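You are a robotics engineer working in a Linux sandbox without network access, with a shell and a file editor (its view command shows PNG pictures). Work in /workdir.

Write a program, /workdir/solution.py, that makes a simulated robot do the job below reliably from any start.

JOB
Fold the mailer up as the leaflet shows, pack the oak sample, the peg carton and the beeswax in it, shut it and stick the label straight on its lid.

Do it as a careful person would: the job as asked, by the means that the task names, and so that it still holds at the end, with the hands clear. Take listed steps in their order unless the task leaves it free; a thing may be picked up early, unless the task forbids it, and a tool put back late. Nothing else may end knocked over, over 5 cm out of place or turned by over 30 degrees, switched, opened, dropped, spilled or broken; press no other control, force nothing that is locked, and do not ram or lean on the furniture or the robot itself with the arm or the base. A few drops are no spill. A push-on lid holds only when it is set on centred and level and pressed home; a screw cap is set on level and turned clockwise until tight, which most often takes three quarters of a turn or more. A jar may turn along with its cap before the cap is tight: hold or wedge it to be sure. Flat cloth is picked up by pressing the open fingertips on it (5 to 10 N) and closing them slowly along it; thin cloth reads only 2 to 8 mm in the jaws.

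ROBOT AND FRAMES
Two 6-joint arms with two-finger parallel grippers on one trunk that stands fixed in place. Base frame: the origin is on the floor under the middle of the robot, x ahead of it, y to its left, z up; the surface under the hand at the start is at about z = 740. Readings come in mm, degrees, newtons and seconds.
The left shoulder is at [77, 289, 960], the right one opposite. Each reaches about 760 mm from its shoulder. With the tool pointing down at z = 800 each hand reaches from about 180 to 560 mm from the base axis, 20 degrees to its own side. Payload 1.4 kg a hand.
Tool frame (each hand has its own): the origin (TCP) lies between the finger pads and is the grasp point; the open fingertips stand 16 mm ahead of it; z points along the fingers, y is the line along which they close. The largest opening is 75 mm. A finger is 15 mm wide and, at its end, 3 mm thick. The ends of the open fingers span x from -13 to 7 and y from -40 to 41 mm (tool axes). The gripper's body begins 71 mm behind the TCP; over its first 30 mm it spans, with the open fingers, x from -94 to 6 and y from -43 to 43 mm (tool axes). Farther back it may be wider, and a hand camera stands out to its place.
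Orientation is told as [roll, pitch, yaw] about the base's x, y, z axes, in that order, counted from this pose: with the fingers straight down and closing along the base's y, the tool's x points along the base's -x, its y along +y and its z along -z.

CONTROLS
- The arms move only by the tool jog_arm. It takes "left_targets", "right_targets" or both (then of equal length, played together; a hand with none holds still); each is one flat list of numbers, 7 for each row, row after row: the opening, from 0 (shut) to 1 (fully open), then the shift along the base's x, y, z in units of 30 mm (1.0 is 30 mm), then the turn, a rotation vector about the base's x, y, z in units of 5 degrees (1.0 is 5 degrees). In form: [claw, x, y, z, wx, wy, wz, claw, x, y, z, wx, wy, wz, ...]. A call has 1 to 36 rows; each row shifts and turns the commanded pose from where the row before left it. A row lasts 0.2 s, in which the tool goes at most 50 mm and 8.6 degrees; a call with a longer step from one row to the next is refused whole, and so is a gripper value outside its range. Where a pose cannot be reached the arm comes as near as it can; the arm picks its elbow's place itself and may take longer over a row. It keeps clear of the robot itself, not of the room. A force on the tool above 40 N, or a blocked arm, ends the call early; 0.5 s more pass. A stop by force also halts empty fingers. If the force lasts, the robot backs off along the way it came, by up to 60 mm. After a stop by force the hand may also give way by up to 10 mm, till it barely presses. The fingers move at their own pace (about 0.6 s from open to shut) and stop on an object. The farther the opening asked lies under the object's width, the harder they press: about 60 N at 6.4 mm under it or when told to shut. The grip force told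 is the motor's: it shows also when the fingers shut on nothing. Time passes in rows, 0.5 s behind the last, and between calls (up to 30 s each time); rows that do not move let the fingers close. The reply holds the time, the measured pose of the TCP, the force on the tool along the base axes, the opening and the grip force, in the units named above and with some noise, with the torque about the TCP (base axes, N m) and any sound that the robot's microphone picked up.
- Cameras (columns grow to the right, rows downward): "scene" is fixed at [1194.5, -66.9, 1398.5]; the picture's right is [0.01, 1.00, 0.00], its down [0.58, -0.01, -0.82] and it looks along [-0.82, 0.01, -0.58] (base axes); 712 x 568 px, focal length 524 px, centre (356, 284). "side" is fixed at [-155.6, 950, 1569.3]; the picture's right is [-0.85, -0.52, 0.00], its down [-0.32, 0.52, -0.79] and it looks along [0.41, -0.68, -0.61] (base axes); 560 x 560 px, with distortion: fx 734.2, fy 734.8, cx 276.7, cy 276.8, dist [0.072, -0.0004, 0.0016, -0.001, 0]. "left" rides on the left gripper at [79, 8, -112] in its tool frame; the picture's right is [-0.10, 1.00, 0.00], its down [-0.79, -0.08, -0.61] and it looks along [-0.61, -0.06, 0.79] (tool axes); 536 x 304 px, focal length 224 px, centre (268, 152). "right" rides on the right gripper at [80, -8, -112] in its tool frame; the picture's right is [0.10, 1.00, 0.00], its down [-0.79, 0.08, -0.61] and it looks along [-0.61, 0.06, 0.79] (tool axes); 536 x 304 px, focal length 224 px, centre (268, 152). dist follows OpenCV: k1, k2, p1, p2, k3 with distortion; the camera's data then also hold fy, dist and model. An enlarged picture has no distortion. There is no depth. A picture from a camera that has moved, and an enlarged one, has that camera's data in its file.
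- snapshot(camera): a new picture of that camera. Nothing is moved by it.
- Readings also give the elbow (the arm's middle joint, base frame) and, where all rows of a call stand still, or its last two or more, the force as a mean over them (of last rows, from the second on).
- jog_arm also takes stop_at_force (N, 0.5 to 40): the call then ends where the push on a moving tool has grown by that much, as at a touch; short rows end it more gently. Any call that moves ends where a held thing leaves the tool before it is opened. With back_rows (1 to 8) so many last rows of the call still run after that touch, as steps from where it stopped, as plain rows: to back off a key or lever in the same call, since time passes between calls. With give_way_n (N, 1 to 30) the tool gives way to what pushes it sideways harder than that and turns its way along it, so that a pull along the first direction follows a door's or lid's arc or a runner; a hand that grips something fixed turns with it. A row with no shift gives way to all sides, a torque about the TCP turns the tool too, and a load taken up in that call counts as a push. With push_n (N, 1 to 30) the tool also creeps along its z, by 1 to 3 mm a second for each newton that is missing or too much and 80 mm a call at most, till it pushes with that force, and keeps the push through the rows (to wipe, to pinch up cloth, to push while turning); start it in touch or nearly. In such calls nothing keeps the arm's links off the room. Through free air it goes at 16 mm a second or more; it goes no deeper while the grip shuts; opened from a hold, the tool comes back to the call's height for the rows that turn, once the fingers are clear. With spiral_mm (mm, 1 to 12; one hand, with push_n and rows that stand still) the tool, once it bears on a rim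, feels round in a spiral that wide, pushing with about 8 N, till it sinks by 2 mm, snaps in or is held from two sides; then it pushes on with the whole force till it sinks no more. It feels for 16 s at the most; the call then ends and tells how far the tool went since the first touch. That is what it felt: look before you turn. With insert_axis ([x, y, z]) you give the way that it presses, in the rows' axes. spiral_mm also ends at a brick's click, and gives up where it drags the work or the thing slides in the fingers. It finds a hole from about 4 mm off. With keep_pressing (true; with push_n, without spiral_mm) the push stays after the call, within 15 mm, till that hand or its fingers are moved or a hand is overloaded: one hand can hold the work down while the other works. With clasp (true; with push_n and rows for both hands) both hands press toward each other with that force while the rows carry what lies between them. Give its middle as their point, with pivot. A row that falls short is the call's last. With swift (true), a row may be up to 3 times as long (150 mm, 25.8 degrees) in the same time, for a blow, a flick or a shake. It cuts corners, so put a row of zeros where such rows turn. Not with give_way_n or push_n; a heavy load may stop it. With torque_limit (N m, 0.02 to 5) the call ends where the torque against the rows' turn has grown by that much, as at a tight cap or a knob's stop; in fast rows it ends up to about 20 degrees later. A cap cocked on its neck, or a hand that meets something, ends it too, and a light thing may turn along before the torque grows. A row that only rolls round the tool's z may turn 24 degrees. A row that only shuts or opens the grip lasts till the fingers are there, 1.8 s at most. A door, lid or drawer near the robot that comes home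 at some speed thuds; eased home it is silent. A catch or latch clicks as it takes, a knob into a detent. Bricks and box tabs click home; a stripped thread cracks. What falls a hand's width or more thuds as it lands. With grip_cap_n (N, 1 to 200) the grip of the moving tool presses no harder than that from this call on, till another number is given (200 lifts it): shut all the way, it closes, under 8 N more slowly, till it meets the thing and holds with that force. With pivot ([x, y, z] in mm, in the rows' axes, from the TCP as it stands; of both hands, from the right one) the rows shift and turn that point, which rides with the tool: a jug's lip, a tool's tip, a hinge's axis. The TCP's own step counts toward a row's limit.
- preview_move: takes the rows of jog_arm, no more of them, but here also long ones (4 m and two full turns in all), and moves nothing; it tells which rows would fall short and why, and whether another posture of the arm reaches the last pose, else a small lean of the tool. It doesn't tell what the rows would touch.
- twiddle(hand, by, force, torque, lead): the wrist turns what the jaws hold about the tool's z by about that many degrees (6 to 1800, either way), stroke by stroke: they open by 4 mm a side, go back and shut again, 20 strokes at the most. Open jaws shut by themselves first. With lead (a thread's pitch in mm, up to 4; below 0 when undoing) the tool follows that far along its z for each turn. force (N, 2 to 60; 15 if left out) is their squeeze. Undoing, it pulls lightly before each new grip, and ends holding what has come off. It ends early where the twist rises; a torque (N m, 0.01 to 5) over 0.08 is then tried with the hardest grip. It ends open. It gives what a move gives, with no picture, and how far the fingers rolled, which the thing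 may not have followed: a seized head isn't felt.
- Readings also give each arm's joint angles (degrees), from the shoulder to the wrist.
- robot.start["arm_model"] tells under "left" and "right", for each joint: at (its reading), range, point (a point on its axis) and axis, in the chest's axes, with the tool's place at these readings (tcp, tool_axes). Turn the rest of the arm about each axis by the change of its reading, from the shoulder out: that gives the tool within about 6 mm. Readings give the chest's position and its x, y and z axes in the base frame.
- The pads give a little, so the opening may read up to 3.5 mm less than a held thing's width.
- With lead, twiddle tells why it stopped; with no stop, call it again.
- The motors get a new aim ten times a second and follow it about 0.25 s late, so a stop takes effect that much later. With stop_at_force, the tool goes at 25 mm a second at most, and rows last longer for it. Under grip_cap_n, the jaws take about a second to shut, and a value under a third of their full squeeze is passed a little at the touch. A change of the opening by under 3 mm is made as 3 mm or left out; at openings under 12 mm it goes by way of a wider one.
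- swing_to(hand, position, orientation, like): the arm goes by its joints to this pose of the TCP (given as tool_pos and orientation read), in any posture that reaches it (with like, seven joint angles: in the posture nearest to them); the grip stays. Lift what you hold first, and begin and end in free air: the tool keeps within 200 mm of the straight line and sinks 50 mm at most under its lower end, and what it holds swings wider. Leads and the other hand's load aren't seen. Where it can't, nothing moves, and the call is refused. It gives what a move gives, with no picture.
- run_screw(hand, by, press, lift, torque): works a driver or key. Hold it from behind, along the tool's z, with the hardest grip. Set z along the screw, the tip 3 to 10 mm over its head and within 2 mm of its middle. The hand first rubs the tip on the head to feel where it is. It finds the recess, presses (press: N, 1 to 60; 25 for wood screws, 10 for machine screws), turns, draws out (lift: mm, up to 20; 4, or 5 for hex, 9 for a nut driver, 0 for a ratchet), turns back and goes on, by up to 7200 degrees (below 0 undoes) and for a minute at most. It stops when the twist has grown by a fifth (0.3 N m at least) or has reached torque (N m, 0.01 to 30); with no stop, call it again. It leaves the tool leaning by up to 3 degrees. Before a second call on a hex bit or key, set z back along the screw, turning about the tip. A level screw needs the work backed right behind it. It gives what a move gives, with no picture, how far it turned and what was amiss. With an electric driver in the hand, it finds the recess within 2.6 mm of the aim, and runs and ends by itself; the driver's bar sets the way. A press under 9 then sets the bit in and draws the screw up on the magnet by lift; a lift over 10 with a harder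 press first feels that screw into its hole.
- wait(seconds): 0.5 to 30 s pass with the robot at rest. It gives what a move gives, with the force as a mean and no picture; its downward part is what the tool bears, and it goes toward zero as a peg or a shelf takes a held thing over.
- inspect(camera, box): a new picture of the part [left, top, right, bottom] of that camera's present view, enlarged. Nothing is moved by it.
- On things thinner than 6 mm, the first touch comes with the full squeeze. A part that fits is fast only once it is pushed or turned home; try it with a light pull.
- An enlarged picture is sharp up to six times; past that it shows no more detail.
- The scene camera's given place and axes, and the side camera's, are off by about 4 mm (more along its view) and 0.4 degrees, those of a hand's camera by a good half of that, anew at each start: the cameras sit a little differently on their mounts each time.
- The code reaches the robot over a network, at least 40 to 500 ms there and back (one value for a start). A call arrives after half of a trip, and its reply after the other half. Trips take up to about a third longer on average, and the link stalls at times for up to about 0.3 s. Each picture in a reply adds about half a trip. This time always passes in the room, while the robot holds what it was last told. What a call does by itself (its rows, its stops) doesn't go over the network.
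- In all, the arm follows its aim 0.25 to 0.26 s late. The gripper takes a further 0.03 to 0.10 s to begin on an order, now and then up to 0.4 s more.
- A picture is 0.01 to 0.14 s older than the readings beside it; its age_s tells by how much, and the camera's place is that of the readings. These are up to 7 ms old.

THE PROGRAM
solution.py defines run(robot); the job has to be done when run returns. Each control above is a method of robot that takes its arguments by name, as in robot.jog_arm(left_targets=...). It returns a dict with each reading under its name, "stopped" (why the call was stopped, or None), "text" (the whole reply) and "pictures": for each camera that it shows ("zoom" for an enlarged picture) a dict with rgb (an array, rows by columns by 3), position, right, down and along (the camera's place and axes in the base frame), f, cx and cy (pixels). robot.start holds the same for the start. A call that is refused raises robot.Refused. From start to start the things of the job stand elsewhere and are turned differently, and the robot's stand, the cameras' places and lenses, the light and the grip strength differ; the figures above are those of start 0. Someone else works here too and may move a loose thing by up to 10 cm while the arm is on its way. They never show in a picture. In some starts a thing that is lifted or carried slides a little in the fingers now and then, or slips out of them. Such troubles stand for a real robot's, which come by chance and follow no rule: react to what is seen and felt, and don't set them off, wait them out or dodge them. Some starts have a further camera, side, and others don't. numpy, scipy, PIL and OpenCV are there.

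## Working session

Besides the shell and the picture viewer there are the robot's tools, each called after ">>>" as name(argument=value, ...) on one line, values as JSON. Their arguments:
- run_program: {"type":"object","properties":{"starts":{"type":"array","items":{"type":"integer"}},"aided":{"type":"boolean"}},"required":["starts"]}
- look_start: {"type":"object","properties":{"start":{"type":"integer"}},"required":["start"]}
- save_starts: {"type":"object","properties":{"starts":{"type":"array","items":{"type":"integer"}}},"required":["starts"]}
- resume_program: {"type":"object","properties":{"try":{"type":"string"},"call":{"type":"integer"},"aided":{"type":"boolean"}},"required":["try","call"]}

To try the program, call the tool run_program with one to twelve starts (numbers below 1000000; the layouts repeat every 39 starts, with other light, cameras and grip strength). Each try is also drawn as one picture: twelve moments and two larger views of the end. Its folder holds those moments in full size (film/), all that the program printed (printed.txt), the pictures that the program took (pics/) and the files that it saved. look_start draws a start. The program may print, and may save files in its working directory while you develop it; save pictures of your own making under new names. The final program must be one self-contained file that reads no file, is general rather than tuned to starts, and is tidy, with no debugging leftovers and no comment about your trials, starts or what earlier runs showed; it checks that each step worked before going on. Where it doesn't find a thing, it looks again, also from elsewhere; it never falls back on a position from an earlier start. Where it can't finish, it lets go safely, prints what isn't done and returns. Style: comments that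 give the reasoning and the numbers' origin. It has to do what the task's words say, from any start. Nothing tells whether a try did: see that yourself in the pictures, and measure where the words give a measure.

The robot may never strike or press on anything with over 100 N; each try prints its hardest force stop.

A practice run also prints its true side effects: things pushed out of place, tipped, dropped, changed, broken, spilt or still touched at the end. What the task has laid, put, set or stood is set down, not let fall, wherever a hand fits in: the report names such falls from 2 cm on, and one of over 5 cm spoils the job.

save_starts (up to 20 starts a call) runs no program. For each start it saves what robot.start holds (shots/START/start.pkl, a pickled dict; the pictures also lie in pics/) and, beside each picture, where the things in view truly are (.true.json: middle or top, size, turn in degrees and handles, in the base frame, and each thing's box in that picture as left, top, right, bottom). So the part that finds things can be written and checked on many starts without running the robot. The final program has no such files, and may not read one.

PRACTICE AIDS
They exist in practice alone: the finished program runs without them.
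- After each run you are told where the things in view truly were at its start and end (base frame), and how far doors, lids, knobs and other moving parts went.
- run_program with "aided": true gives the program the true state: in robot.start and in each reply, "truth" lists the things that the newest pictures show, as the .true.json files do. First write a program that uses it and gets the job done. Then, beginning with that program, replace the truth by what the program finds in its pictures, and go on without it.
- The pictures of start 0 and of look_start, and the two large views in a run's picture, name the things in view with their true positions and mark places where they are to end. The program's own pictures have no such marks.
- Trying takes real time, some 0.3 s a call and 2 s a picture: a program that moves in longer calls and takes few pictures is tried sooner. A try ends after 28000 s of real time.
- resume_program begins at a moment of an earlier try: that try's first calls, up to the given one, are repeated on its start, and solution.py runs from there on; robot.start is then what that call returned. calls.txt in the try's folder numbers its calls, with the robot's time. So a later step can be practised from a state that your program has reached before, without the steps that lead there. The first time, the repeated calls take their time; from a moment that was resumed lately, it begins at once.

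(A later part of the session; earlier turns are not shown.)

>>> run_program(starts=[196,312,354,222,199,393], aided=true)

```text
start 196: the program ran to its end; ended at 1357 s after 810 calls; force stops 0; side effects: none; picture: runs/084_start196/film.png
truly, at the start (base frame, mm): mailer middle [437.0, 38.0, 741.0], turned -90.0 degrees; oak sample middle [615.0, 257.0, 748.0], turned -134.0 degrees; mailer inside top [441.0, 38.0, 743.0], turned -90.0 degrees; peg carton middle [537.0, 432.0, 748.0], turned 128.0 degrees; beeswax middle [336.0, 284.0, 748.0], turned 161.0 degrees; label middle [360.0, -294.0, 815.0], turned -118.0 degrees; mailer left inner wall middle [439.0, 241.0, 741.0], turned to 0.0 degrees (shut 90.0, open 0.0); label feeder middle [389.0, -310.0, 777.0], turned -118.0 degrees; mailer left wall top middle [438.0, 204.0, 741.0], turned to 0.0 degrees (shut 90.0, open 0.0); mailer left front ear middle [346.0, 155.0, 741.0], turned to -0.0 degrees (shut 90.0, open 0.0); mailer left outer wall middle [438.0, 166.0, 741.0], turned to -0.0 degrees (shut 90.0, open 0.0); mailer left back ear middle [530.0, 154.0, 741.0], turned to 0.0 degrees (shut 90.0, open 0.0); mailer front wall middle [344.0, 39.0, 741.0], turned to 0.0 degrees (shut 90.0, open 0.0); mailer right inner wall middle [436.0, -165.0, 741.0], turned to 0.0 degrees (shut 90.0, open 0.0); mailer left lid wing middle [624.0, 144.0, 741.0], turned to 0.0 degrees (shut 90.0, open 0.0); mailer back wall middle [531.0, 37.0, 741.0], turned to -0.0 degrees (shut 90.0, open 0.0)
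truly, at the end (base frame, mm): label middle [386.0, -21.0, 810.0], turned -93.0 degrees; label feeder middle [389.0, -310.0, 777.0], turned -118.0 degrees; mailer right wall top middle [381.0, -85.0, 810.0], turned to 93.1 degrees (shut 90.0, open 0.0); mailer left wall top middle [390.0, 95.0, 811.0], turned to 82.2 degrees (shut 90.0, open 0.0); mailer right outer wall middle [381.0, -89.0, 776.0], turned to 89.6 degrees (shut 90.0, open 0.0); mailer right inner wall middle [381.0, -81.0, 776.0], turned to 86.3 degrees (shut 90.0, open 0.0); mailer left outer wall middle [390.0, 98.0, 776.0], turned to 89.7 degrees (shut 90.0, open 0.0); mailer left inner wall middle [390.0, 91.0, 777.0], turned to 97.1 degrees (shut 90.0, open 0.0); mailer lid middle [386.0, 5.0, 808.0], turned to 91.2 degrees (shut 90.0, open 0.0); mailer front wall middle [326.0, 8.0, 776.0], turned to 89.3 degrees (shut 90.0, open 0.0)
truly, parts that move: mailer left inner wall turns from 90 (shut) to 0 (open) degrees: 0 at the start, 0 to 104.9 on the way, 97.1 at the end; mailer left wall top turns from 90 (shut) to 0 (open) degrees: 0 at the start, -0.1 to 90.3 on the way, 82.2 at the end; mailer left front ear turns from 90 (shut) to 0 (open) degrees: -0 at the start, -0 to 172 on the way, 89.5 at the end; mailer left outer wall turns from 90 (shut) to 0 (open) degrees: -0 at the start, -1.6 to 90.4 on the way, 89.7 at the end; mailer left back ear turns from 90 (shut) to 0 (open) degrees: 0 at the start, 0 to 172 on the way, 90.1 at the end; mailer front wall turns from 90 (shut) to 0 (open) degrees: 0 at the start, -1.4 to 92.3 on the way, 89.3 at the end; mailer right inner wall turns from 90 (shut) to 0 (open) degrees: 0 at the start, -0.8 to 110.6 on the way, 86.3 at the end; mailer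 left lid wing turns from 90 (shut) to 0 (open) degrees: 0 at the start, 0 to 172 on the way, 92.9 at the end
Trying to fold the left front ear: the left front ear did not come up

start 312: the program ran to its end; ended at 1104 s after 648 calls; force stops 0; side effects: none; picture: runs/084_start312/film.png
truly, at the start (base frame, mm): mailer middle [351.0, -181.0, 741.0], turned -100.0 degrees; oak sample middle [370.0, 132.0, 748.0], turned -42.0 degrees; mailer inside top [355.0, -181.0, 743.0], turned -100.0 degrees; peg carton middle [431.0, 276.0, 748.0], turned -57.0 degrees; beeswax middle [258.0, 293.0, 748.0], turned -12.0 degrees; label middle [443.0, -487.0, 815.0], turned -50.0 degrees; mailer front wall middle [259.0, -164.0, 741.0], turned to 0.0 degrees (shut 90.0, open 0.0); mailer right front ear middle [240.0, -279.0, 741.0], turned to -0.0 degrees (shut 90.0, open 0.0); mailer left front ear middle [280.0, -50.0, 741.0], turned to -0.0 degrees (shut 90.0, open 0.0); mailer left inner wall middle [386.0, 20.0, 741.0], turned to 0.0 degrees (shut 90.0, open 0.0); mailer left wall top middle [379.0, -17.0, 741.0], turned to 0.0 degrees (shut 90.0, open 0.0); mailer right outer wall middle [329.0, -307.0, 741.0], turned to -0.0 degrees (shut 90.0, open 0.0); mailer left outer wall middle [373.0, -54.0, 741.0], turned to -0.0 degrees (shut 90.0, open 0.0); mailer right wall top middle [322.0, -344.0, 741.0], turned to 0.0 degrees (shut 90.0, open 0.0); mailer back wall middle [443.0, -197.0, 741.0], turned to -0.0 degrees (shut 90.0, open 0.0); mailer right back ear middle [421.0, -311.0, 741.0], turned to 0.0 degrees (shut 90.0, open 0.0)
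truly, at the end (base frame, mm): label middle [393.0, -20.0, 811.0], turned 88.0 degrees; label feeder middle [469.0, -466.0, 777.0], turned -50.0 degrees; mailer right wall top middle [383.0, -93.0, 810.0], turned to 93.1 degrees (shut 90.0, open 0.0); mailer left wall top middle [392.0, 87.0, 810.0], turned to 93.1 degrees (shut 90.0, open 0.0); mailer right outer wall middle [383.0, -96.0, 776.0], turned to 89.6 degrees (shut 90.0, open 0.0); mailer left outer wall middle [392.0, 91.0, 776.0], turned to 89.6 degrees (shut 90.0, open 0.0); mailer right inner wall middle [384.0, -89.0, 776.0], turned to 86.3 degrees (shut 90.0, open 0.0); mailer right lid wing middle [385.0, -84.0, 783.0], turned to 92.2 degrees (shut 90.0, open 0.0); mailer left inner wall middle [392.0, 83.0, 776.0], turned to 86.3 degrees (shut 90.0, open 0.0); mailer lid middle [388.0, -3.0, 808.0], turned to 91.4 degrees (shut 90.0, open 0.0); mailer front wall middle [328.0, 0.0, 776.0], turned to 89.4 degrees (shut 90.0, open 0.0); mailer back wall middle [446.0, -6.0, 776.0], turned to 90.7 degrees (shut 90.0, open 0.0); mailer leaflet middle [689.0, 189.0, 873.0], turned -93.0 degrees
truly, parts that move: mailer front wall turns from 90 (shut) to 0 (open) degrees: 0 at the start, -1.4 to 92.3 on the way, 89.4 at the end; mailer right front ear turns from 90 (shut) to 0 (open) degrees: -0 at the start, -0 to 172 on the way, 89.6 at the end; mailer left front ear turns from 90 (shut) to 0 (open) degrees: -0 at the start, -0 to 172 on the way, 89.5 at the end; mailer left inner wall turns from 90 (shut) to 0 (open) degrees: 0 at the start, -0.8 to 104.1 on the way, 86.3 at the end; mailer left wall top turns from 90 (shut) to 0 (open) degrees: 0 at the start, -1.2 to 98.3 on the way, 93.1 at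 the end; mailer right outer wall turns from 90 (shut) to 0 (open) degrees: -0 at the start, -5.2 to 90.4 on the way, 89.6 at the end; mailer left outer wall turns from 90 (shut) to 0 (open) degrees: -0 at the start, -4.3 to 90.4 on the way, 89.6 at the end; mailer right wall top turns from 90 (shut) to 0 (open) degrees: 0 at the start, -1.4 to 98.2 on the way, 93.1 at the end

start 354: the program ran to its end; ended at 1557 s after 777 calls; force stops 0; side effects: none; picture: runs/084_start354/film.png
truly, at the start (base frame, mm): mailer middle [456.0, -129.0, 741.0], turned -101.0 degrees; oak sample middle [451.0, 205.0, 748.0], turned 13.0 degrees; mailer inside top [460.0, -130.0, 743.0], turned -101.0 degrees; peg carton middle [233.0, 109.0, 748.0], turned -146.0 degrees; beeswax middle [276.0, -62.0, 748.0], turned -104.0 degrees; label middle [242.0, -312.0, 815.0], turned -65.0 degrees; mailer left front ear middle [388.0, 3.0, 741.0], turned to -0.0 degrees (shut 90.0, open 0.0); label feeder middle [272.0, -298.0, 777.0], turned -65.0 degrees; mailer right front ear middle [343.0, -225.0, 741.0], turned to -0.0 degrees (shut 90.0, open 0.0); mailer front wall middle [365.0, -111.0, 741.0], turned to 0.0 degrees (shut 90.0, open 0.0); mailer left inner wall middle [496.0, 70.0, 741.0], turned to 0.0 degrees (shut 90.0, open 0.0); mailer left wall top middle [488.0, 34.0, 741.0], turned to 0.0 degrees (shut 90.0, open 0.0); mailer left outer wall middle [481.0, -4.0, 741.0], turned to -0.0 degrees (shut 90.0, open 0.0); mailer right outer wall middle [431.0, -255.0, 741.0], turned to -0.0 degrees (shut 90.0, open 0.0); mailer right wall top middle [424.0, -292.0, 741.0], turned to 0.0 degrees (shut 90.0, open 0.0); mailer right inner wall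 middle [417.0, -328.0, 741.0], turned to 0.0 degrees (shut 90.0, open 0.0)
truly, at the end (base frame, mm): label middle [393.0, -18.0, 810.0], turned -90.0 degrees; label feeder middle [272.0, -298.0, 777.0], turned -65.0 degrees; mailer right wall top middle [390.0, -88.0, 810.0], turned to 93.1 degrees (shut 90.0, open 0.0); mailer left wall top middle [392.0, 92.0, 810.0], turned to 93.0 degrees (shut 90.0, open 0.0); mailer right outer wall middle [390.0, -92.0, 776.0], turned to 89.6 degrees (shut 90.0, open 0.0); mailer left outer wall middle [392.0, 96.0, 776.0], turned to 89.6 degrees (shut 90.0, open 0.0); mailer right inner wall middle [390.0, -84.0, 776.0], turned to 86.3 degrees (shut 90.0, open 0.0); mailer right lid wing middle [391.0, -78.0, 783.0], turned to 93.8 degrees (shut 90.0, open 0.0); mailer left inner wall middle [392.0, 88.0, 776.0], turned to 86.3 degrees (shut 90.0, open 0.0); mailer left lid wing middle [393.0, 82.0, 783.0], turned to 93.9 degrees (shut 90.0, open 0.0); mailer lid middle [391.0, 2.0, 808.0], turned to 91.2 degrees (shut 90.0, open 0.0); mailer front wall middle [331.0, 3.0, 776.0], turned to 89.3 degrees (shut 90.0, open 0.0); mailer leaflet middle [687.0, 265.0, 873.0], turned -101.0 degrees; mailer back wall middle [449.0, 2.0, 776.0], turned to 91.1 degrees (shut 90.0, open 0.0)
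truly, parts that move: mailer left front ear turns from 90 (shut) to 0 (open) degrees: -0 at the start, -0 to 172 on the way, 89.5 at the end; mailer right front ear turns from 90 (shut) to 0 (open) degrees: -0 at the start, -0 to 172 on the way, 90.9 at the end; mailer front wall turns from 90 (shut) to 0 (open) degrees: 0 at the start, -2.4 to 92.3 on the way, 89.3 at the end; mailer left inner wall turns from 90 (shut) to 0 (open) degrees: 0 at the start, -0.7 to 104.6 on the way, 86.3 at the end; mailer left wall top turns from 90 (shut) to 0 (open) degrees: 0 at the start, -1.1 to 97.3 on the way, 93 at the end; mailer left outer wall turns from 90 (shut) to 0 (open) degrees: -0 at the start, -4.6 to 90.4 on the way, 89.6 at the end; mailer right outer wall turns from 90 (shut) to 0 (open) degrees: -0 at the start, -5.6 to 90.4 on the way, 89.6 at the end; mailer right wall top turns from 90 (shut) to 0 (open) degrees: 0 at the start, -1.6 to 98.2 on the way, 93.1 at the end
Trying to crease the right flap: the card is not in the jaws

start 222: the program ran to its end; ended at 264 s after 189 calls; force stops 4, the hardest at 61 N; side effects: none; picture: runs/084_start222/film.png
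truly, at the start (base frame, mm): mailer middle [291.0, 48.0, 741.0], turned -113.0 degrees; oak sample middle [350.0, 464.0, 748.0], turned -171.0 degrees; mailer inside top [295.0, 47.0, 743.0], turned -113.0 degrees; peg carton middle [472.0, 260.0, 748.0], turned 117.0 degrees; beeswax middle [307.0, 375.0, 748.0], turned 157.0 degrees; label middle [378.0, -246.0, 815.0], turned -99.0 degrees; mailer right outer wall middle [240.0, -69.0, 741.0], turned to -0.0 degrees (shut 90.0, open 0.0); mailer front wall middle [205.0, 85.0, 741.0], turned to 0.0 degrees (shut 90.0, open 0.0); mailer back wall middle [377.0, 11.0, 741.0], turned to -0.0 degrees (shut 90.0, open 0.0); mailer right front ear middle [160.0, -22.0, 741.0], turned to -0.0 degrees (shut 90.0, open 0.0); mailer right back ear middle [330.0, -95.0, 741.0], turned to 0.0 degrees (shut 90.0, open 0.0); mailer right wall top middle [225.0, -104.0, 741.0], turned to 0.0 degrees (shut 90.0, open 0.0); mailer left outer wall middle [342.0, 166.0, 741.0], turned to -0.0 degrees (shut 90.0, open 0.0); mailer right inner wall middle [211.0, -138.0, 741.0], turned to 0.0 degrees (shut 90.0, open 0.0); mailer left front ear middle [252.0, 192.0, 741.0], turned to -0.0 degrees (shut 90.0, open 0.0); mailer left back ear middle [422.0, 119.0, 741.0], turned to 0.0 degrees (shut 90.0, open 0.0)
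truly, at the end (base frame, mm): mailer middle [353.0, 30.0, 742.0], turned -119.0 degrees; oak sample middle [350.0, 464.0, 748.0], turned -171.0 degrees; mailer inside top [357.0, 28.0, 743.0], turned -119.0 degrees; peg carton middle [503.0, 323.0, 748.0], turned 135.0 degrees; beeswax middle [307.0, 375.0, 748.0], turned 157.0 degrees; label middle [378.0, -246.0, 815.0], turned -99.0 degrees; mailer left inner wall middle [453.0, 206.0, 742.0], turned to 0.0 degrees (shut 90.0, open 0.0); mailer right inner wall middle [253.0, -147.0, 742.0], turned to 0.0 degrees (shut 90.0, open 0.0); mailer left wall top middle [435.0, 174.0, 742.0], turned to -0.0 degrees (shut 90.0, open 0.0); mailer right wall top middle [272.0, -115.0, 742.0], turned to 0.0 degrees (shut 90.0, open 0.0); mailer right outer wall middle [290.0, -82.0, 742.0], turned to 0.0 degrees (shut 90.0, open 0.0); mailer left outer wall middle [416.0, 141.0, 742.0], turned to 0.0 degrees (shut 90.0, open 0.0); mailer left front ear middle [330.0, 176.0, 742.0], turned to 0.0 degrees (shut 90.0, open 0.0); mailer right front ear middle [216.0, -27.0, 742.0], turned to 0.0 degrees (shut 90.0, open 0.0); mailer right back ear middle [376.0, -117.0, 742.0], turned to 0.0 degrees (shut 90.0, open 0.0); mailer left back ear middle [490.0, 86.0, 742.0], turned to 0.0 degrees (shut 90.0, open 0.0)
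truly, parts that move: mailer right outer wall turns from 90 (shut) to 0 (open) degrees: -0 at the start, -0 to -0 on the way, 0 at the end; mailer front wall turns from 90 (shut) to 0 (open) degrees: 0 at the start, 0 to 0 on the way, 0 at the end; mailer back wall turns from 90 (shut) to 0 (open) degrees: -0 at the start, -0 to -0 on the way, -0 at the end; mailer right front ear turns from 90 (shut) to 0 (open) degrees: -0 at the start, -0 to -0 on the way, 0 at the end; mailer right back ear turns from 90 (shut) to 0 (open) degrees: 0 at the start, 0 to 0 on the way, 0 at the end; mailer right wall top turns from 90 (shut) to 0 (open) degrees: 0 at the start, 0 to 0 on the way, 0 at the end; mailer left outer wall turns from 90 (shut) to 0 (open) degrees: -0 at the start, -0 to -0 on the way, 0 at the end; mailer right inner wall turns from 90 (shut) to 0 (open) degrees: 0 at the start, 0 to 0 on the way, 0 at the end
Trying to fold the right back ear: stopped in row 2 (right hand): the force on the tool passed its limit at 45 N (the readings are from after the stop); the commanded pose is now the measured one
Trying to fold the right back ear: no edge of the blank can be pushed
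Trying to fold the right back ear: no edge of the blank can be pushed
Trying to fold the right back ear: no edge of the blank can be pushed

start 199: the program ran to its end; ended at 1409 s after 704 calls; force stops 0; side effects: none; picture: runs/084_start199/film.png
truly, at the start (base frame, mm): mailer middle [412.0, -100.0, 741.0], turned -81.0 degrees; oak sample middle [504.0, 176.0, 748.0], turned -1.0 degrees; mailer inside top [416.0, -99.0, 743.0], turned -81.0 degrees; peg carton middle [463.0, 306.0, 748.0], turned -84.0 degrees; beeswax middle [292.0, 222.0, 748.0], turned -53.0 degrees; label middle [318.0, -481.0, 815.0], turned -75.0 degrees; mailer left inner wall middle [382.0, 101.0, 741.0], turned to 0.0 degrees (shut 90.0, open 0.0); mailer left wall top middle [387.0, 64.0, 741.0], turned to 0.0 degrees (shut 90.0, open 0.0); mailer left front ear middle [304.0, 2.0, 741.0], turned to -0.0 degrees (shut 90.0, open 0.0); mailer left outer wall middle [393.0, 27.0, 741.0], turned to -0.0 degrees (shut 90.0, open 0.0); mailer front wall middle [320.0, -113.0, 741.0], turned to 0.0 degrees (shut 90.0, open 0.0); mailer right front ear middle [338.0, -228.0, 741.0], turned to -0.0 degrees (shut 90.0, open 0.0); mailer left back ear middle [486.0, 29.0, 741.0], turned to 0.0 degrees (shut 90.0, open 0.0); mailer right outer wall middle [431.0, -226.0, 741.0], turned to -0.0 degrees (shut 90.0, open 0.0); mailer right wall top middle [437.0, -264.0, 741.0], turned to 0.0 degrees (shut 90.0, open 0.0); mailer right inner wall middle [442.0, -301.0, 741.0], turned to 0.0 degrees (shut 90.0, open 0.0)
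truly, at the end (base frame, mm): label middle [411.0, -38.0, 810.0], turned 97.0 degrees; label feeder middle [350.0, -472.0, 777.0], turned -75.0 degrees; mailer right wall top middle [419.0, -105.0, 810.0], turned to 93.1 degrees (shut 90.0, open 0.0); mailer left wall top middle [399.0, 74.0, 810.0], turned to 93.3 degrees (shut 90.0, open 0.0); mailer right outer wall middle [420.0, -109.0, 776.0], turned to 89.6 degrees (shut 90.0, open 0.0); mailer right inner wall middle [419.0, -102.0, 776.0], turned to 86.3 degrees (shut 90.0, open 0.0); mailer left outer wall middle [399.0, 77.0, 776.0], turned to 89.6 degrees (shut 90.0, open 0.0); mailer left inner wall middle [400.0, 70.0, 776.0], turned to 86.1 degrees (shut 90.0, open 0.0); mailer left lid wing middle [402.0, 64.0, 783.0], turned to 94.7 degrees (shut 90.0, open 0.0); mailer front wall middle [350.0, -22.0, 776.0], turned to 89.5 degrees (shut 90.0, open 0.0); mailer lid middle [410.0, -16.0, 808.0], turned to 91.4 degrees (shut 90.0, open 0.0); mailer back wall middle [467.0, -9.0, 776.0], turned to 90.8 degrees (shut 90.0, open 0.0); mailer leaflet middle [734.0, 241.0, 873.0], turned -91.0 degrees
truly, parts that move: mailer left inner wall turns from 90 (shut) to 0 (open) degrees: 0 at the start, -0.1 to 102.7 on the way, 86.1 at the end; mailer left wall top turns from 90 (shut) to 0 (open) degrees: 0 at the start, -0.3 to 97.5 on the way, 93.3 at the end; mailer left front ear turns from 90 (shut) to 0 (open) degrees: -0 at the start, -0 to 172 on the way, 89.5 at the end; mailer left outer wall turns from 90 (shut) to 0 (open) degrees: -0 at the start, -2.4 to 90.4 on the way, 89.6 at the end; mailer front wall turns from 90 (shut) to 0 (open) degrees: 0 at the start, -0.7 to 92.3 on the way,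 89.5 at the end; mailer right front ear turns from 90 (shut) to 0 (open) degrees: -0 at the start, -0 to 172 on the way, 89.5 at the end; mailer left back ear turns from 90 (shut) to 0 (open) degrees: 0 at the start, 0 to 172 on the way, 89.5 at the end; mailer right outer wall turns from 90 (shut) to 0 (open) degrees: -0 at the start, -2.7 to 90.4 on the way, 89.6 at the end

start 393: the program ran to its end; ended at 1293 s after 787 calls; force stops 1, the hardest at 58 N; side effects: none; picture: runs/084_start393/film.png
truly, at the start (base frame, mm): mailer middle [456.0, -129.0, 741.0], turned -101.0 degrees; oak sample middle [451.0, 205.0, 748.0], turned 13.0 degrees; mailer inside top [460.0, -130.0, 743.0], turned -101.0 degrees; peg carton middle [233.0, 109.0, 748.0], turned -146.0 degrees; beeswax middle [276.0, -62.0, 748.0], turned -104.0 degrees; label middle [242.0, -312.0, 815.0], turned -65.0 degrees; mailer right front ear middle [343.0, -225.0, 741.0], turned to -0.0 degrees (shut 90.0, open 0.0); label feeder middle [272.0, -298.0, 777.0], turned -65.0 degrees; mailer front wall middle [365.0, -111.0, 741.0], turned to 0.0 degrees (shut 90.0, open 0.0); mailer right outer wall middle [431.0, -255.0, 741.0], turned to -0.0 degrees (shut 90.0, open 0.0); mailer left front ear middle [388.0, 3.0, 741.0], turned to -0.0 degrees (shut 90.0, open 0.0); mailer right wall top middle [424.0, -292.0, 741.0], turned to 0.0 degrees (shut 90.0, open 0.0); mailer right inner wall middle [417.0, -328.0, 741.0], turned to 0.0 degrees (shut 90.0, open 0.0); mailer right back ear middle [524.0, -261.0, 741.0], turned to 0.0 degrees (shut 90.0, open 0.0); mailer back wall middle [548.0, -147.0, 741.0], turned to -0.0 degrees (shut 90.0, open 0.0);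 mailer left outer wall middle [481.0, -4.0, 741.0], turned to -0.0 degrees (shut 90.0, open 0.0)
truly, at the end (base frame, mm): label middle [391.0, -18.0, 810.0], turned -92.0 degrees; label feeder middle [271.0, -298.0, 777.0], turned -65.0 degrees; mailer right wall top middle [387.0, -91.0, 810.0], turned to 93.0 degrees (shut 90.0, open 0.0); mailer left wall top middle [395.0, 89.0, 810.0], turned to 93.1 degrees (shut 90.0, open 0.0); mailer right outer wall middle [387.0, -95.0, 776.0], turned to 89.6 degrees (shut 90.0, open 0.0); mailer right inner wall middle [387.0, -87.0, 776.0], turned to 86.4 degrees (shut 90.0, open 0.0); mailer left outer wall middle [395.0, 92.0, 776.0], turned to 89.6 degrees (shut 90.0, open 0.0); mailer right lid wing middle [389.0, -81.0, 783.0], turned to 93.9 degrees (shut 90.0, open 0.0); mailer left inner wall middle [394.0, 85.0, 776.0], turned to 86.3 degrees (shut 90.0, open 0.0); mailer left lid wing middle [395.0, 79.0, 783.0], turned to 93.7 degrees (shut 90.0, open 0.0); mailer lid middle [391.0, -1.0, 808.0], turned to 91.2 degrees (shut 90.0, open 0.0); mailer front wall middle [332.0, 1.0, 776.0], turned to 89.3 degrees (shut 90.0, open 0.0); mailer leaflet middle [696.0, 274.0, 873.0], turned -102.0 degrees; mailer back wall middle [449.0, -3.0, 776.0], turned to 91.1 degrees (shut 90.0, open 0.0)
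truly, parts that move: mailer right front ear turns from 90 (shut) to 0 (open) degrees: -0 at the start, -0 to 172 on the way, 89.6 at the end; mailer front wall turns from 90 (shut) to 0 (open) degrees: 0 at the start, -2.7 to 92.3 on the way, 89.3 at the end; mailer right outer wall turns from 90 (shut) to 0 (open) degrees: -0 at the start, -6.2 to 90.4 on the way, 89.6 at the end; mailer left front ear turns from 90 (shut) to 0 (open) degrees: -0 at the start, -0 to 172 on the way, 89.5 at the end; mailer right wall top turns from 90 (shut) to 0 (open) degrees: 0 at the start, -1.8 to 98 on the way, 93 at the end; mailer right inner wall turns from 90 (shut) to 0 (open) degrees: 0 at the start, -1.4 to 102.7 on the way, 86.4 at the end; mailer right back ear turns from 90 (shut) to 0 (open) degrees: 0 at the start, 0 to 172 on the way, 89.5 at the end; mailer back wall turns from 90 (shut) to 0 (open) degrees: -0 at the start, -0.4 to 92.3 on the way, 91.1 at the end
Trying to crease the right flap: the card is not in the jaws
```

```bash
cd /workdir; cut -c1-230 runs/084_start222/log.txt | tail -75; for s in 196 312 354 199 393; do echo $s; grep -E "seen .* label|END|FAILED" runs/084_start$s/log.txt | tail -3| cut -c1-160; done
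```

```text
   118 [('stops so far', '2, the hardest at 61 N')]
118 t=176 top: r [121  88  28] err[-16   0  -1] w31.8 g0 F[-4  2 -1] M=344,39,741,-116,0 
   119 [('stops so far', '2, the hardest at 61 N')]
   120 [('stops so far', '2, the hardest at 61 N')]
   look 121 132/140 [ 343.    39.  -115.7]  | M=344,39,741,-116,0 
   122 [('stops so far', '2, the hardest at 61 N')]
   123 [('stops so far', '2, the hardest at 61 N')]
   124 [('stops so far', '2, the hardest at 61 N')]
   125 [('stops so far', '2, the hardest at 61 N')]
   126 ['stopped in row 2 (right hand): the force on the tool passed its limit at 40 N (the readings are from after the stop); the commanded pose is now the measured one', ('stops so far', '3, the hardest at 61 N'), ('stopped in r
   127 ['stopped in row 2 (right hand): the force on the tool passed its limit at 45 N (the readings are from after the stop); the commanded pose is now the measured one', ('stops so far', '4, the hardest at 61 N'), ('stopped in r
TROUBLE fold the right back ear stopped in row 2 (right hand): the force on the tool passed its limit at 45 N (the readings are from after the stop); the commanded pose is now the measured one
   128 [('stops so far', '4, the hardest at 61 N')]
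   129 [('stops so far', '4, the hardest at 61 N')]
   130 [('stops so far', '4, the hardest at 61 N')]
   131 [('stops so far', '4, the hardest at 61 N')]
   132 [('stops so far', '4, the hardest at 61 N')]
   133 [('stops so far', '4, the hardest at 61 N')]
   134 [('stops so far', '4, the hardest at 61 N')]
   135 [('stops so far', '4, the hardest at 61 N')]
   look 137 522/668 [ 339.9   38.1 -115.4]  | M=342,38,741,-115,0 
   138 [('stops so far', '4, the hardest at 61 N')]
   139 [('stops so far', '4, the hardest at 61 N')]
   140 [('stops so far', '4, the hardest at 61 N')]
   141 [('stops so far', '4, the hardest at 61 N')]
   142 [('stops so far', '4, the hardest at 61 N')]
   143 [('stops so far', '4, the hardest at 61 N')]
   144 [('stops so far', '4, the hardest at 61 N')]
   145 [('stops so far', '4, the hardest at 61 N')]
stroke left 740.0 363+256j -> [ 347.1   39.4 -118.4]
   look 147 453/650 [ 351.8   37.5 -120.1]  | M=354,36,742,-120,0 
   148 [('stops so far', '4, the hardest at 61 N')]
   149 [('stops so far', '4, the hardest at 61 N')]
   150 [('stops so far', '4, the hardest at 61 N')]
   151 [('stops so far', '4, the hardest at 61 N')]
   152 [('stops so far', '4, the hardest at 61 N')]
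   153 [('stops so far', '4, the hardest at 61 N')]
   154 [('stops so far', '4, the hardest at 61 N')]
stroke left 740.0 359+222j -> [ 347.7   33.1 -118.4]
   look 156 507/653 [ 347.9   31.8 -118.2]  | M=350,30,742,-118,0 
   157 [('stops so far', '4, the hardest at 61 N')]
   158 [('stops so far', '4, the hardest at 61 N')]
   159 [('stops so far', '4, the hardest at 61 N')]
   160 [('stops so far', '4, the hardest at 61 N')]
   161 [('stops so far', '4, the hardest at 61 N')]
   162 [('stops so far', '4, the hardest at 61 N')]
stroke left 740.0 240+141j -> [ 355.2   31.6 -119.6]
   look 164 422/504 [ 347.9   31.8 -118.2]  | M=350,30,742,-118,0 
   165 [('stops so far', '4, the hardest at 61 N')]
   166 [('stops so far', '4, the hardest at 61 N')]
   167 [('stops so far', '4, the hardest at 61 N')]
   168 [('stops so far', '4, the hardest at 61 N')]
   169 [('stops so far', '4, the hardest at 61 N')]
   170 [('stops so far', '4, the hardest at 61 N')]
stroke left 740.0 381+249j -> [ 352.    32.4 -119.8]
   look 172 438/637 [ 350.9   31.  -119.5]  | M=353,30,742,-119,0 
TROUBLE fold the right back ear no edge of the blank can be pushed
   173 [('stops so far', '4, the hardest at 61 N')]
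   174 [('stops so far', '4, the hardest at 61 N')]
   175 [('stops so far', '4, the hardest at 61 N')]
   176 [('stops so far', '4, the hardest at 61 N')]
   look 178 523/652 [ 350.9   31.2 -119.5]  | M=353,30,742,-119,0 
TROUBLE fold the right back ear no edge of the blank can be pushed
   179 [('stops so far', '4, the hardest at 61 N')]
   180 [('stops so far', '4, the hardest at 61 N')]
   181 [('stops so far', '4, the hardest at 61 N')]
   182 [('stops so far', '4, the hardest at 61 N')]
   look 184 447/576 [ 350.5   30.9 -119.5]  | M=353,30,742,-119,0 
TROUBLE fold the right back ear no edge of the blank can be pushed
   185 [('stops so far', '4, the hardest at 61 N')]
   186 [('stops so far', '4, the hardest at 61 N')]
   187 [('stops so far', '4, the hardest at 61 N')]
   look 189 524/655 [ 350.8   30.3 -119.4]  | M=353,30,742,-119,0 
FAILED fold the right back ear could not fold the right back ear
END 189 264.0 cpu 232 wall 798 MB 226
196
   seen 763 label 0.84 362-297j 61 err 2.5 -2.8 -0.6 z=815 tilt=0
   seen 808 label 0.88 389-23j 86 err 3.5 -2.0 -0.7 z=810 tilt=2
END 810 1356.6 cpu 60 wall 2503 MB 418
312
   seen 604 label 0.73 443-485j 129 err -0.2 1.9 -0.6 z=815 tilt=0
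   seen 646 label 0.82 390-18j 87 err -3.4 1.8 -0.6 z=811 tilt=2
END 648 1103.5 cpu 258 wall 2464 MB 521
354
   seen 727 label 0.90 235-310j 114 err -7.3 1.9 -0.6 z=815 tilt=0
   seen 775 label 0.84 389-18j 89 err -3.9 -0.4 -0.9 z=810 tilt=2
END 777 1556.7 cpu 307 wall 3138 MB 558
199
   seen 656 label 0.73 312-477j 105 err -5.7 3.6 -0.2 z=815 tilt=0
   seen 702 label 0.85 407-35j 96 err -4.0 2.6 -1.2 z=810 tilt=2
END 704 1409.1 cpu 57 wall 2633 MB 457
393
   seen 742 label 0.87 241-312j 115 err -1.0 -0.4 -0.2 z=815 tilt=0
   seen 785 label 0.84 391-18j 88 err -0.4 -0.2 -0.3 z=810 tilt=2
END 787 1292.9 cpu 276 wall 2886 MB 565
```

```bash
cd /workdir; cat src/i_push.py
```

```text
# ---------------------------------------------------------------- bringing the mailer within reach
# A lie is the mailer's x, y and yaw. In the plans for pushes, places and turns are complex numbers.

# Where the blank's friction acts and its radius of gyration, from the area of its panels.
FRICTION_MIDDLE, FRICTION_RADIUS = 50j, 165.0
LIE_SCALE = np.array([1, 1, np.radians(FRICTION_RADIUS)])
# Edges of the right half that a fingertip can push on, with their inward normals.
PUSH_SITES = [(236, -1), (207 + 54j, -1j), (207 - 54j, 1j), (45 - 127.5j, 1j), (144 - 86j, -1),
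              (144 + 86j, -1), (141 + 197j, -1), (131 + 117.5j, -0.47 - 0.88j), (77 + 268j, -1), (40 + 305j, -1j)]
PUSH_SITES += [(-np.conj(site), -np.conj(normal)) for site, normal in PUSH_SITES]
# The fingertip's friction on the edge allows a slant of 18 degrees.
PUSHES = np.array([(site, normal, normal * heading(slant), travel) for site, normal in PUSH_SITES
                   for slant in (-18, 0, 18) for travel in (10, 18, 28, 40, 54, 70, 88, 108)])
# The fingertips' middle comes down this far from an edge: 7 mm for their size, 12 for what both may be off.
RUN_UP = 19.0


def lying(lie):
    return shift(lie[0], lie[1], TABLE) @ spin(Z, lie[2])


def pushed(site, force, travel):
    """The blank's shift and turn, in its own frame, while a fingertip that sticks at `site` travels so far."""
    rate = (np.conj(site - FRICTION_MIDDLE) * force).imag / FRICTION_RADIUS ** 2 + 1e-9
    turn = np.exp(1j * rate * travel / np.abs(force + 1j * rate * (site - FRICTION_MIDDLE)))
    return (force - 1j * rate * FRICTION_MIDDLE) * (turn - 1) / (1j * rate), turn


def apart(place, turn, lie):
    """About how far the blank's points are from where they would be in a lie."""
    return np.hypot(np.abs(place - flat(lie) + (turn - heading(lie[2])) * FRICTION_MIDDLE),
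                    FRICTION_RADIUS * np.angle(turn / heading(lie[2])))


class Pusher(Carrier):
    def __init__(self, robot):
        super().__init__(robot)
        # How often a push on each edge has left the blank where it was.
        self.futile = Counter()

    def lie(self):
        return self.world.x[self.world.at["mailer"]]

    def short_of(self, goal):
        change = goal - self.lie()
        return np.r_[change[:2], (change[2] + 180) % 360 - 180]

    def clear_way(self, goal):
        """The lies on the shortest way to a goal, through a lattice of 12 mm and 3 degrees. A way counts the longer,
        the nearer than 14 mm the card comes to anything."""
        change = self.short_of(goal)
        axes = [np.arange(min(end, 0) // step - n, max(end, 0) // step + n + 1) * step
                for end, step, n in zip(change, (12, 12, 3), (8, 5, 6))]
        lies = self.lie() + np.r_[[NOTHING, change], np.stack(np.meshgrid(*axes), -1).reshape(-1, 3) + 0.01]
        card = card_points(panel_frames(shift(z=TABLE), self.world.angles()))[::4]
        points = solid(flat(lies)[:, None] + heading(lies[:, 2:]) * flat(card), card[:, 2])
        clear = self.room.clearance(points, self.room.feeder() + self.room.boxes(self.room.goods)).min(1)
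        toll = 1 + (np.maximum(14 - clear, 0) / 3) ** 2
        tree = KDTree(lies * LIE_SCALE)
        links = tree.sparse_distance_matrix(tree, 27, output_type="coo_matrix")
        links.data *= toll[links.row] + toll[links.col]
        following, way = dijkstra(links, indices=1, return_predecessors=True)[1], [0]
        while way[-1] != 1:
            way.append(following[way[-1]])
        self.say('way', np.round(clear[way]))
        return lies[way[1:]]

    def reach(self, hand, places):
        """By how many mm an upright hand's places on the table are within its reach (215 to 505 mm from the shoulder,
        by the arm's model), clear of the crossbar, and out of the other arm's way."""
        distance = np.abs(places - flat(self.arms[hand].chain.points[0]))
        return np.min([505 - distance, distance - 215, places.real - 232, SIDE[hand] * places.imag + 90], 0)

    def next_push(self, goal):
        """How near to the goal the best series of pushes in a beam search gets, and its first push. A push counts
        as 8 mm, which is about what its outcome is off, and as three more pushes for each futile one on its edge."""
        site, normal, force, travel = PUSHES.T
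        tolls = np.array([8 + 24 * self.futile[edge] for edge in site])
        # The hand is wider higher up, so it keeps farther from tall things.
        for_blank, for_hand = self.room.plan(8, 12), self.room.plan(32, 65)
        outline = flat(EDGE_POINT[EDGE_CUT][::7])
        place, turn = flat(self.lie()[None]), heading(self.lie()[2:])
        # What is too near already may stay so, but get no nearer.
        least = min(for_blank(place + turn * outline).min() - 1, 0)
        first, spent, best = None, np.zeros(1), (np.inf, np.inf, None)
        for _ in range(7):
            p, r = place[:, None], turn[:, None]
            lies = [(p + r * step, r * spun) for step, spun in (pushed(site, force, travel.real * k) for k in (0.5, 1))]
            tips = np.array([p + r * (site - RUN_UP * normal)] + [p2 + r2 * (site - 7 * normal) for p2, r2 in lies])
            fine = (np.max([self.reach(hand, tips).min(0) for hand in HANDS], 0) > 0) & (for_hand(tips).min(0) > 0)
            parent, action = np.nonzero(fine & (np.abs(lies[1][0].real - 360) < 105))
            fine = np.min([for_blank(p2[parent, action, None] + r2[parent, action, None] * outline).min(1)
                           for p2, r2 in lies], 0) >= least
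            parent, action = parent[fine], action[fine]
            if len(parent) == 0:
                break
            place, turn = (part[parent, action] for part in lies[1])
            left, spent = apart(place, turn, goal), spent[parent] + tolls[action]
            # Of series that end alike, the one whose first push gains most is the least hurt by a surprise.
            first = np.c_[action, left] if first is None else first[parent]
            cost = np.maximum(left, 8) + 0.12 * first[:, 1] + spent
            order = np.argsort(cost)
            if cost[order[0]] < best[0]:
                best = cost[order[0]], left[order[0]], PUSHES[int(first[order[0], 0])]
            if left[order[0]] < 8:
                break
            ends = np.c_[place.real, place.imag, np.angle(turn) * FRICTION_RADIUS]
            kept = order[np.sort(thinned(ends[order], 14))[:120]]
            place, turn, first, spent = place[kept], turn[kept], first[kept], spent[kept]
        return best[1:]

    def stroke_along(self, tips, z, lean, down, lie):
        """Draws the shut fingertips along places at the height z, pressing `down`, and looks how near to the expected
        lie the blank has got. Sliding it takes about 2.5 N."""
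        hand = max(HANDS, key=lambda hand: self.reach(hand, tips).min())
        # The camera points outward, as far as the wrist turns.
        camera = SIDE[hand] * max(90, SIDE[hand] * bearing(tips.mean() - flat(self.arms[hand].chain.points[0])) + 80)
        ways = np.gradient(tips) / np.abs(np.gradient(tips))
        path = [touch(solid(tip, z), -Z, camera, solid(lean, 0), 0, solid(2.5 * way, -down))
                for tip, way in zip(tips, ways)]
        start, end = path[0].but(force=NOTHING), path[-1].but(force=NOTHING).moved(shift(*solid(-6 * ways[-1], 4)))
        self.stand_by(OTHER[hand])
        self.travel(hand, start.moved(shift(z=5)), 95, within=2.5)
        self.push(50, 1, **{hand: [start.but(force=-(down + 1) * Z)]})
        self.push(60, 1, **{hand: path[1:]})
        self.go(**{hand: [end, end.moved(shift(z=110))]}); self.say(f'stroke {hand} {z} {tips[0]:.0f} -> {lie}')
        self.world.reset(self.world.at["mailer"], lie, (3, 3, 1))
        self.survey((), 12 + abs(tips[-1] - tips[0]) / 3, (hand, "scene"))

    def push_blank(self, goal):
        """Flat card offers no grip, so it is pushed by its cut edges, one push for each look."""
        left, push = self.next_push(goal)
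        if left > 25 and self.lie()[0] > 375:
            return self.draw_nearer()
        self.require(push is not None, "no edge of the blank can be pushed")
        (site, normal, force, travel), place, turn = push, flat(self.lie()), heading(self.lie()[2])
        step, spun = pushed(site, force, np.linspace(0, travel.real, 5))
        tips = place + turn * np.r_[site - RUN_UP * normal, step + spun * (site - 7 * normal)]
        expected = solid(place + turn * step[-1], bearing(turn * spun[-1]))
        # The 4 degrees of lean keep the fingertip from riding up on the card. It may still pass over an edge that is
        # only 3 mm high, so it goes lower where a push has done nothing.
        self.stroke_along(tips, TABLE - 2 * min(self.futile[site], 2), 4 * turn * normal, 2, expected)
        self.futile[site] += int(apart(place, turn, self.lie()) < apart(place, turn, expected) / 3)

    def draw_nearer(self):
        """For a blank whose far edges are out of reach: fingertips pressed on it take it along, if only by jerks."""
        spots = flat(self.lie()) + heading(self.lie()[2]) * np.array([128, -128, 70, -70, 93j, -93j])
        tips = max((spot - np.linspace(0, 90, 4) for spot in spots),
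                   key=lambda tips: max(self.reach(hand, tips).min() for hand in HANDS))
        self.stroke_along(tips, TABLE + CARD, -6, 5, self.lie() - (70, 0, 0))
```

View /workdir/runs/084_start222/film.png

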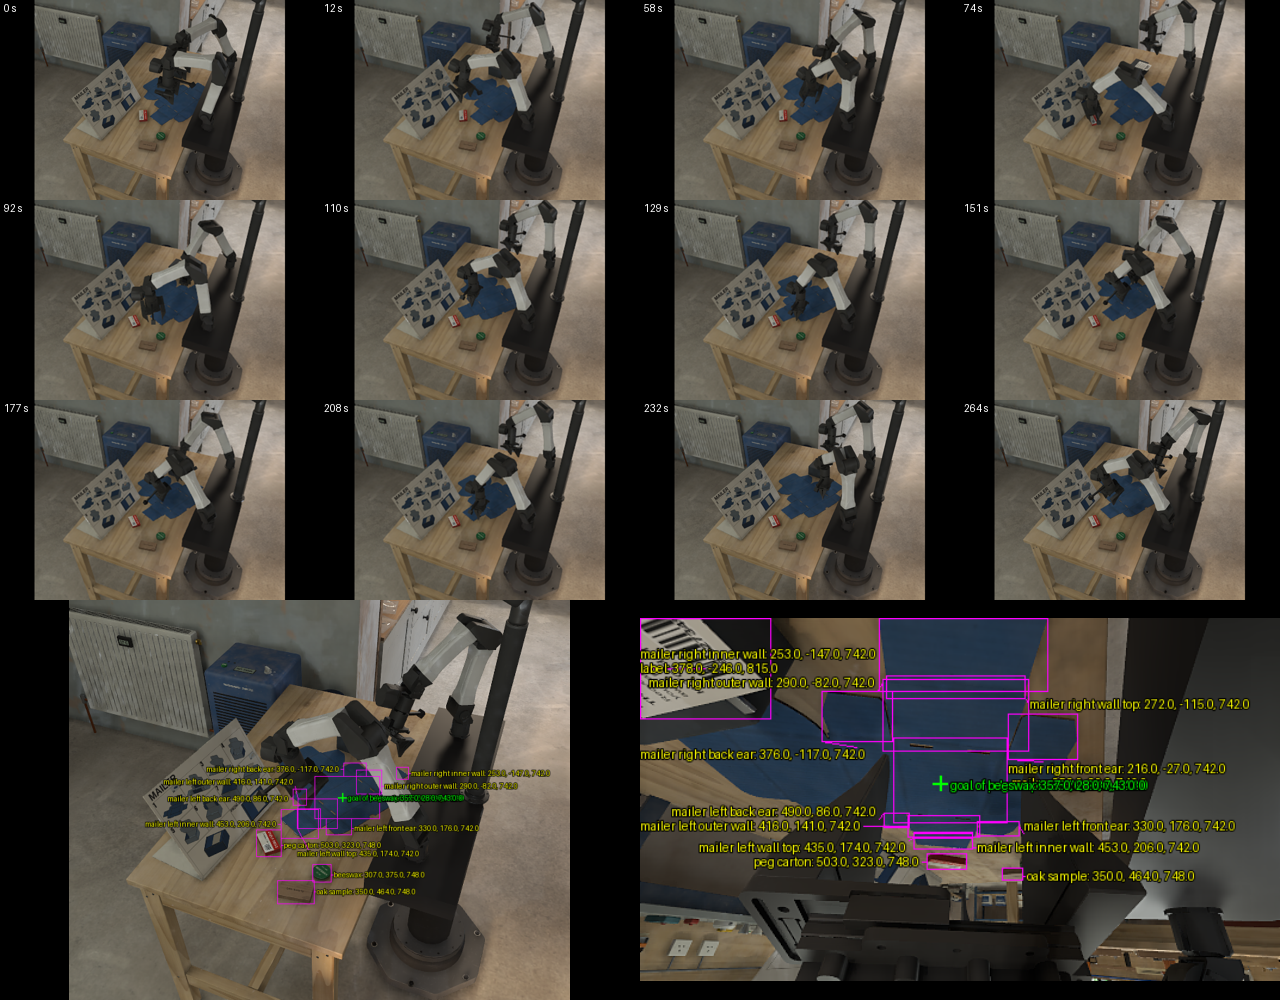

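```bash
cd /workdir; grep -v "^ *[0-9]* \[('stops so far" runs/084_start222/log.txt | cut -c1-330 | head -60; echo; for r in runs/081_start183 runs/*_start27 runs/*_start66 runs/*_start105 runs/*_start144; do [ -f $r/log.txt ] && { echo $r; grep -E "^lies|TROUBLE|END|FAILED" $r/log.txt | cut -c1-420; }; done; grep -E "stopped in|TROUBLE" runs/084_start393/log.txt | cut -c1-200
```

```text
learnt scene [np.float64(0.81)] 282
learnt side [np.float64(0.77)] 434
learnt right [np.float64(0.9)] 267
learnt left [np.float64(0.86)] 235
blank 0.8672362
learnt scene [np.float64(0.51)] 255
learnt side [np.float64(0.77)] 434
learnt left [np.float64(0.85)] 229
learnt right [np.float64(0.7)] 200
learnt left [np.float64(0.78)] 59
learnt right [np.float64(0.0), np.float64(0.0)] 0
learnt left [np.float64(0.91)] 174
learnt right [np.float64(0.82)] 146
learnt left [np.float64(0.92)] 248
learnt right [np.float64(0.94)] 207
learnt left [np.float64(0.93)] 233
learnt right [np.float64(0.92)] 182
learnt left [np.float64(0.63)] 316
learnt right [np.float64(0.87)] 279
learnt left [np.float64(0.89)] 238
learnt right [np.float64(0.76)] 210
learnt left [np.float64(0.76)] 291
learnt right [np.float64(0.78)] 258
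   seen 26 beeswax 0.89 306+377j -0 err -1.5 1.5 0.0 z=748 tilt=0
   seen 26 peg carton 0.84 468+261j 117 err -4.2 0.5 0.1 z=748 tilt=0
   seen 26 oak sample 0.56 346+466j 8 err -3.6 2.4 -1.1 z=748 tilt=0
   seen 26 label 0.80 376-244j 81 err -1.9 1.7 -0.2 z=815 tilt=0
lies {'fold the right back ear': array([ 341.5,   43.2, -115.1]), 'fold the right front ear': array([ 341.5,   43.2, -115.1]), 'fold the left front ear': array([ 341.5,   43.2, -115.1]), 'fold the left back ear': array([ 341.5,   43.2, -115.1]), 'crease the right flap': array([ 341.5,   43.2, -115.1]), 'crease the left flap': ar
== look round done at call 27 t=58
   seen 31 peg carton 0.84 467+263j 116 err -4.9 3.3 -0.6 z=748 tilt=0
   seen 34 peg carton 0.81 466+264j 116 err -5.6 4.4 -0.7 z=748 tilt=0
37 t=72 gripped: l [-269   79    7] err[-2  2  1] w49.6 g8 F[-1  4  0] M=291,48,741,-113,0 
43 t=79 set: l [-338   80    7] err[ 3 -2  1] w49.6 g8 F[ 0 -1  5] M=291,48,741,-113,0 
== make room done at call 47 t=84
stroke right 740.0 303-134j -> [ 301.7   63.6 -109.8]
   look 57 376/591 [ 302.1   73.8 -108.2]  | M=304,72,742,-108,0 
stroke left 740.0 297+293j -> [ 343.    52.9 -125. ]
   look 65 421/566 [ 341.9   59.1 -129.5]  | M=344,58,742,-130,0 
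stroke right 740.0 304-121j -> [ 358.    68.9 -125.9]
   look 73 424/641 [ 358.8   77.5 -125. ]  | M=361,76,742,-125,0 
stroke left 740.0 382+260j -> [ 339.9   45.8 -116.6]
   look 80 517/648 [ 341.9   41.4 -115.6]  | M=344,40,742,-116,0 
   look 86 152/159 [ 342.5   40.5 -115.6]  | M=344,40,741,-116,0 
92 t=151 edge: r [113 100  13] err[-31  12  13] w31.8 g0 F[ 2 -2  1] M=344,40,741,-116,0 
94 t=152 top: r [115  95  31] err[-24   7   8] w31.8 g0 F[-4  2 -2] M=344,40,741,-116,0 
   look 97 141/149 [ 342.1   42.  -115.4]  | M=344,40,741,-116,0 
   103 ['stopped in row 2 (right hand): the force on the tool passed its limit at 54 N (the readings are from after the stop); the commanded pose is now the measured one', ('stops so far', '1, the hardest at 54 N'), ('stopped in row 2 (right hand)', 'the force on the tool passed its limit at 54 N (the readings are from after the
104 t=162 edge: r [126  94   3] err[-18   6   3] w32.6 g1 F[ 8 -5 13] M=344,39,741,-116,0 
106 t=164 top: r [115  96  29] err[-23   8   3] w32.6 g0 F[-2  3 -1] M=344,39,741,-116,0 
   look 109 142/147 [ 342.1   41.  -115.5]  | M=344,39,741,-116,0 
   115 ['stopped in row 2 (right hand): the force on the tool passed its limit at 61 N (the readings are from after the stop); the commanded pose is now the measured one', ('stops so far', '2, the hardest at 61 N'), ('stopped in row 2 (right hand)', 'the force on the tool passed its limit at 61 N (the readings are from after the
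116 t=173 edge: r [128  93   3] err[-16   5   3] w31.8 g0 F[ 4 -3 17] M=344,39,741,-116,0 
118 t=176 top: r [121  88  28] err[-16   0  -1] w31.8 g0 F[-4  2 -1] M=344,39,741,-116,0 
   look 121 132/140 [ 343.    39.  -115.7]  | M=344,39,741,-116,0 
   126 ['stopped in row 2 (right hand): the force on the tool passed its limit at 40 N (the readings are from after the stop); the commanded pose is now the measured one', ('stops so far', '3, the hardest at 61 N'), ('stopped in row 2 (right hand)', 'the force on the tool passed its limit at 40 N (the readings are from after the
   127 ['stopped in row 2 (right hand): the force on the tool passed its limit at 45 N (the readings are from after the stop); the commanded pose is now the measured one', ('stops so far', '4, the hardest at 61 N'), ('stopped in row 2 (right hand)', 'the force on the tool passed its limit at 45 N (the readings are from after the
TROUBLE fold the right back ear stopped in row 2 (right hand): the force on the tool passed its limit at 45 N (the readings are from after the stop); the commanded pose is now the measured one
   look 137 522/668 [ 339.9   38.1 -115.4]  | M=342,38,741,-115,0 
stroke left 740.0 363+256j -> [ 347.1   39.4 -118.4]
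   look 147 453/650 [ 351.8   37.5 -120.1]  | M=354,36,742,-120,0 

runs/081_start183
lies {'fold the right back ear': array([ 341.6,   37.1, -114.5]), 'fold the right front ear': array([ 341.6,   37.1, -114.5]), 'fold the left front ear': array([ 341.6,   37.1, -114.5]), 'fold the left back ear': array([ 341.6,   37.1, -114.5]), 'crease the right flap': array([ 341.6,   37.1, -114.5]), 'crease the left flap': array([ 361. ,   12.5, -109.6]), 'crease the front wall': array([ 361. ,   12.5, -109.6]), '
END 724 1477.1 cpu 204 wall 2249 MB 408
runs/056_start66
runs/067_start105
lies {'ears': array([ 308.1,   41.8, -101.4]), 'box': array([ 366.1,   46.2, -118.1]), 'lid': array([390.1,   5.1, -89.9])} 4.53205065099437
TROUBLE fold the right front ear a pose is out of reach
TROUBLE pack stopped in row 8 (left hand): the held thing left the tool; the commanded pose is now the measured one
END 754 1171.5 cpu 39 wall 2073 MB 221
runs/078_start144
lies {'ears': array([311.2,  32.7, -96.6]), 'box': array([ 366.2,   43.9, -117.9]), 'lid': array([390.1,   5.1, -89.9])} 4.789524439509263
TROUBLE fold the right front ear a pose is out of reach
END 725 1258.2 cpu 54 wall 2306 MB 548
TROUBLE crease the right flap the card is not in the jaws
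   517 ['stopped in row 5 (right hand): the force on the tool passed its limit at 58 N (the readings are from after the stop); the commanded pose is now the measured one', ('stops so far', '1, the har
   522 ['stopped in row 3 (left hand): the held thing left the tool; the commanded pose is now the measured one', ('stops so far', '1, the hardest at 58 N'), ('stopped in row 3 (left hand)', 'the held
```

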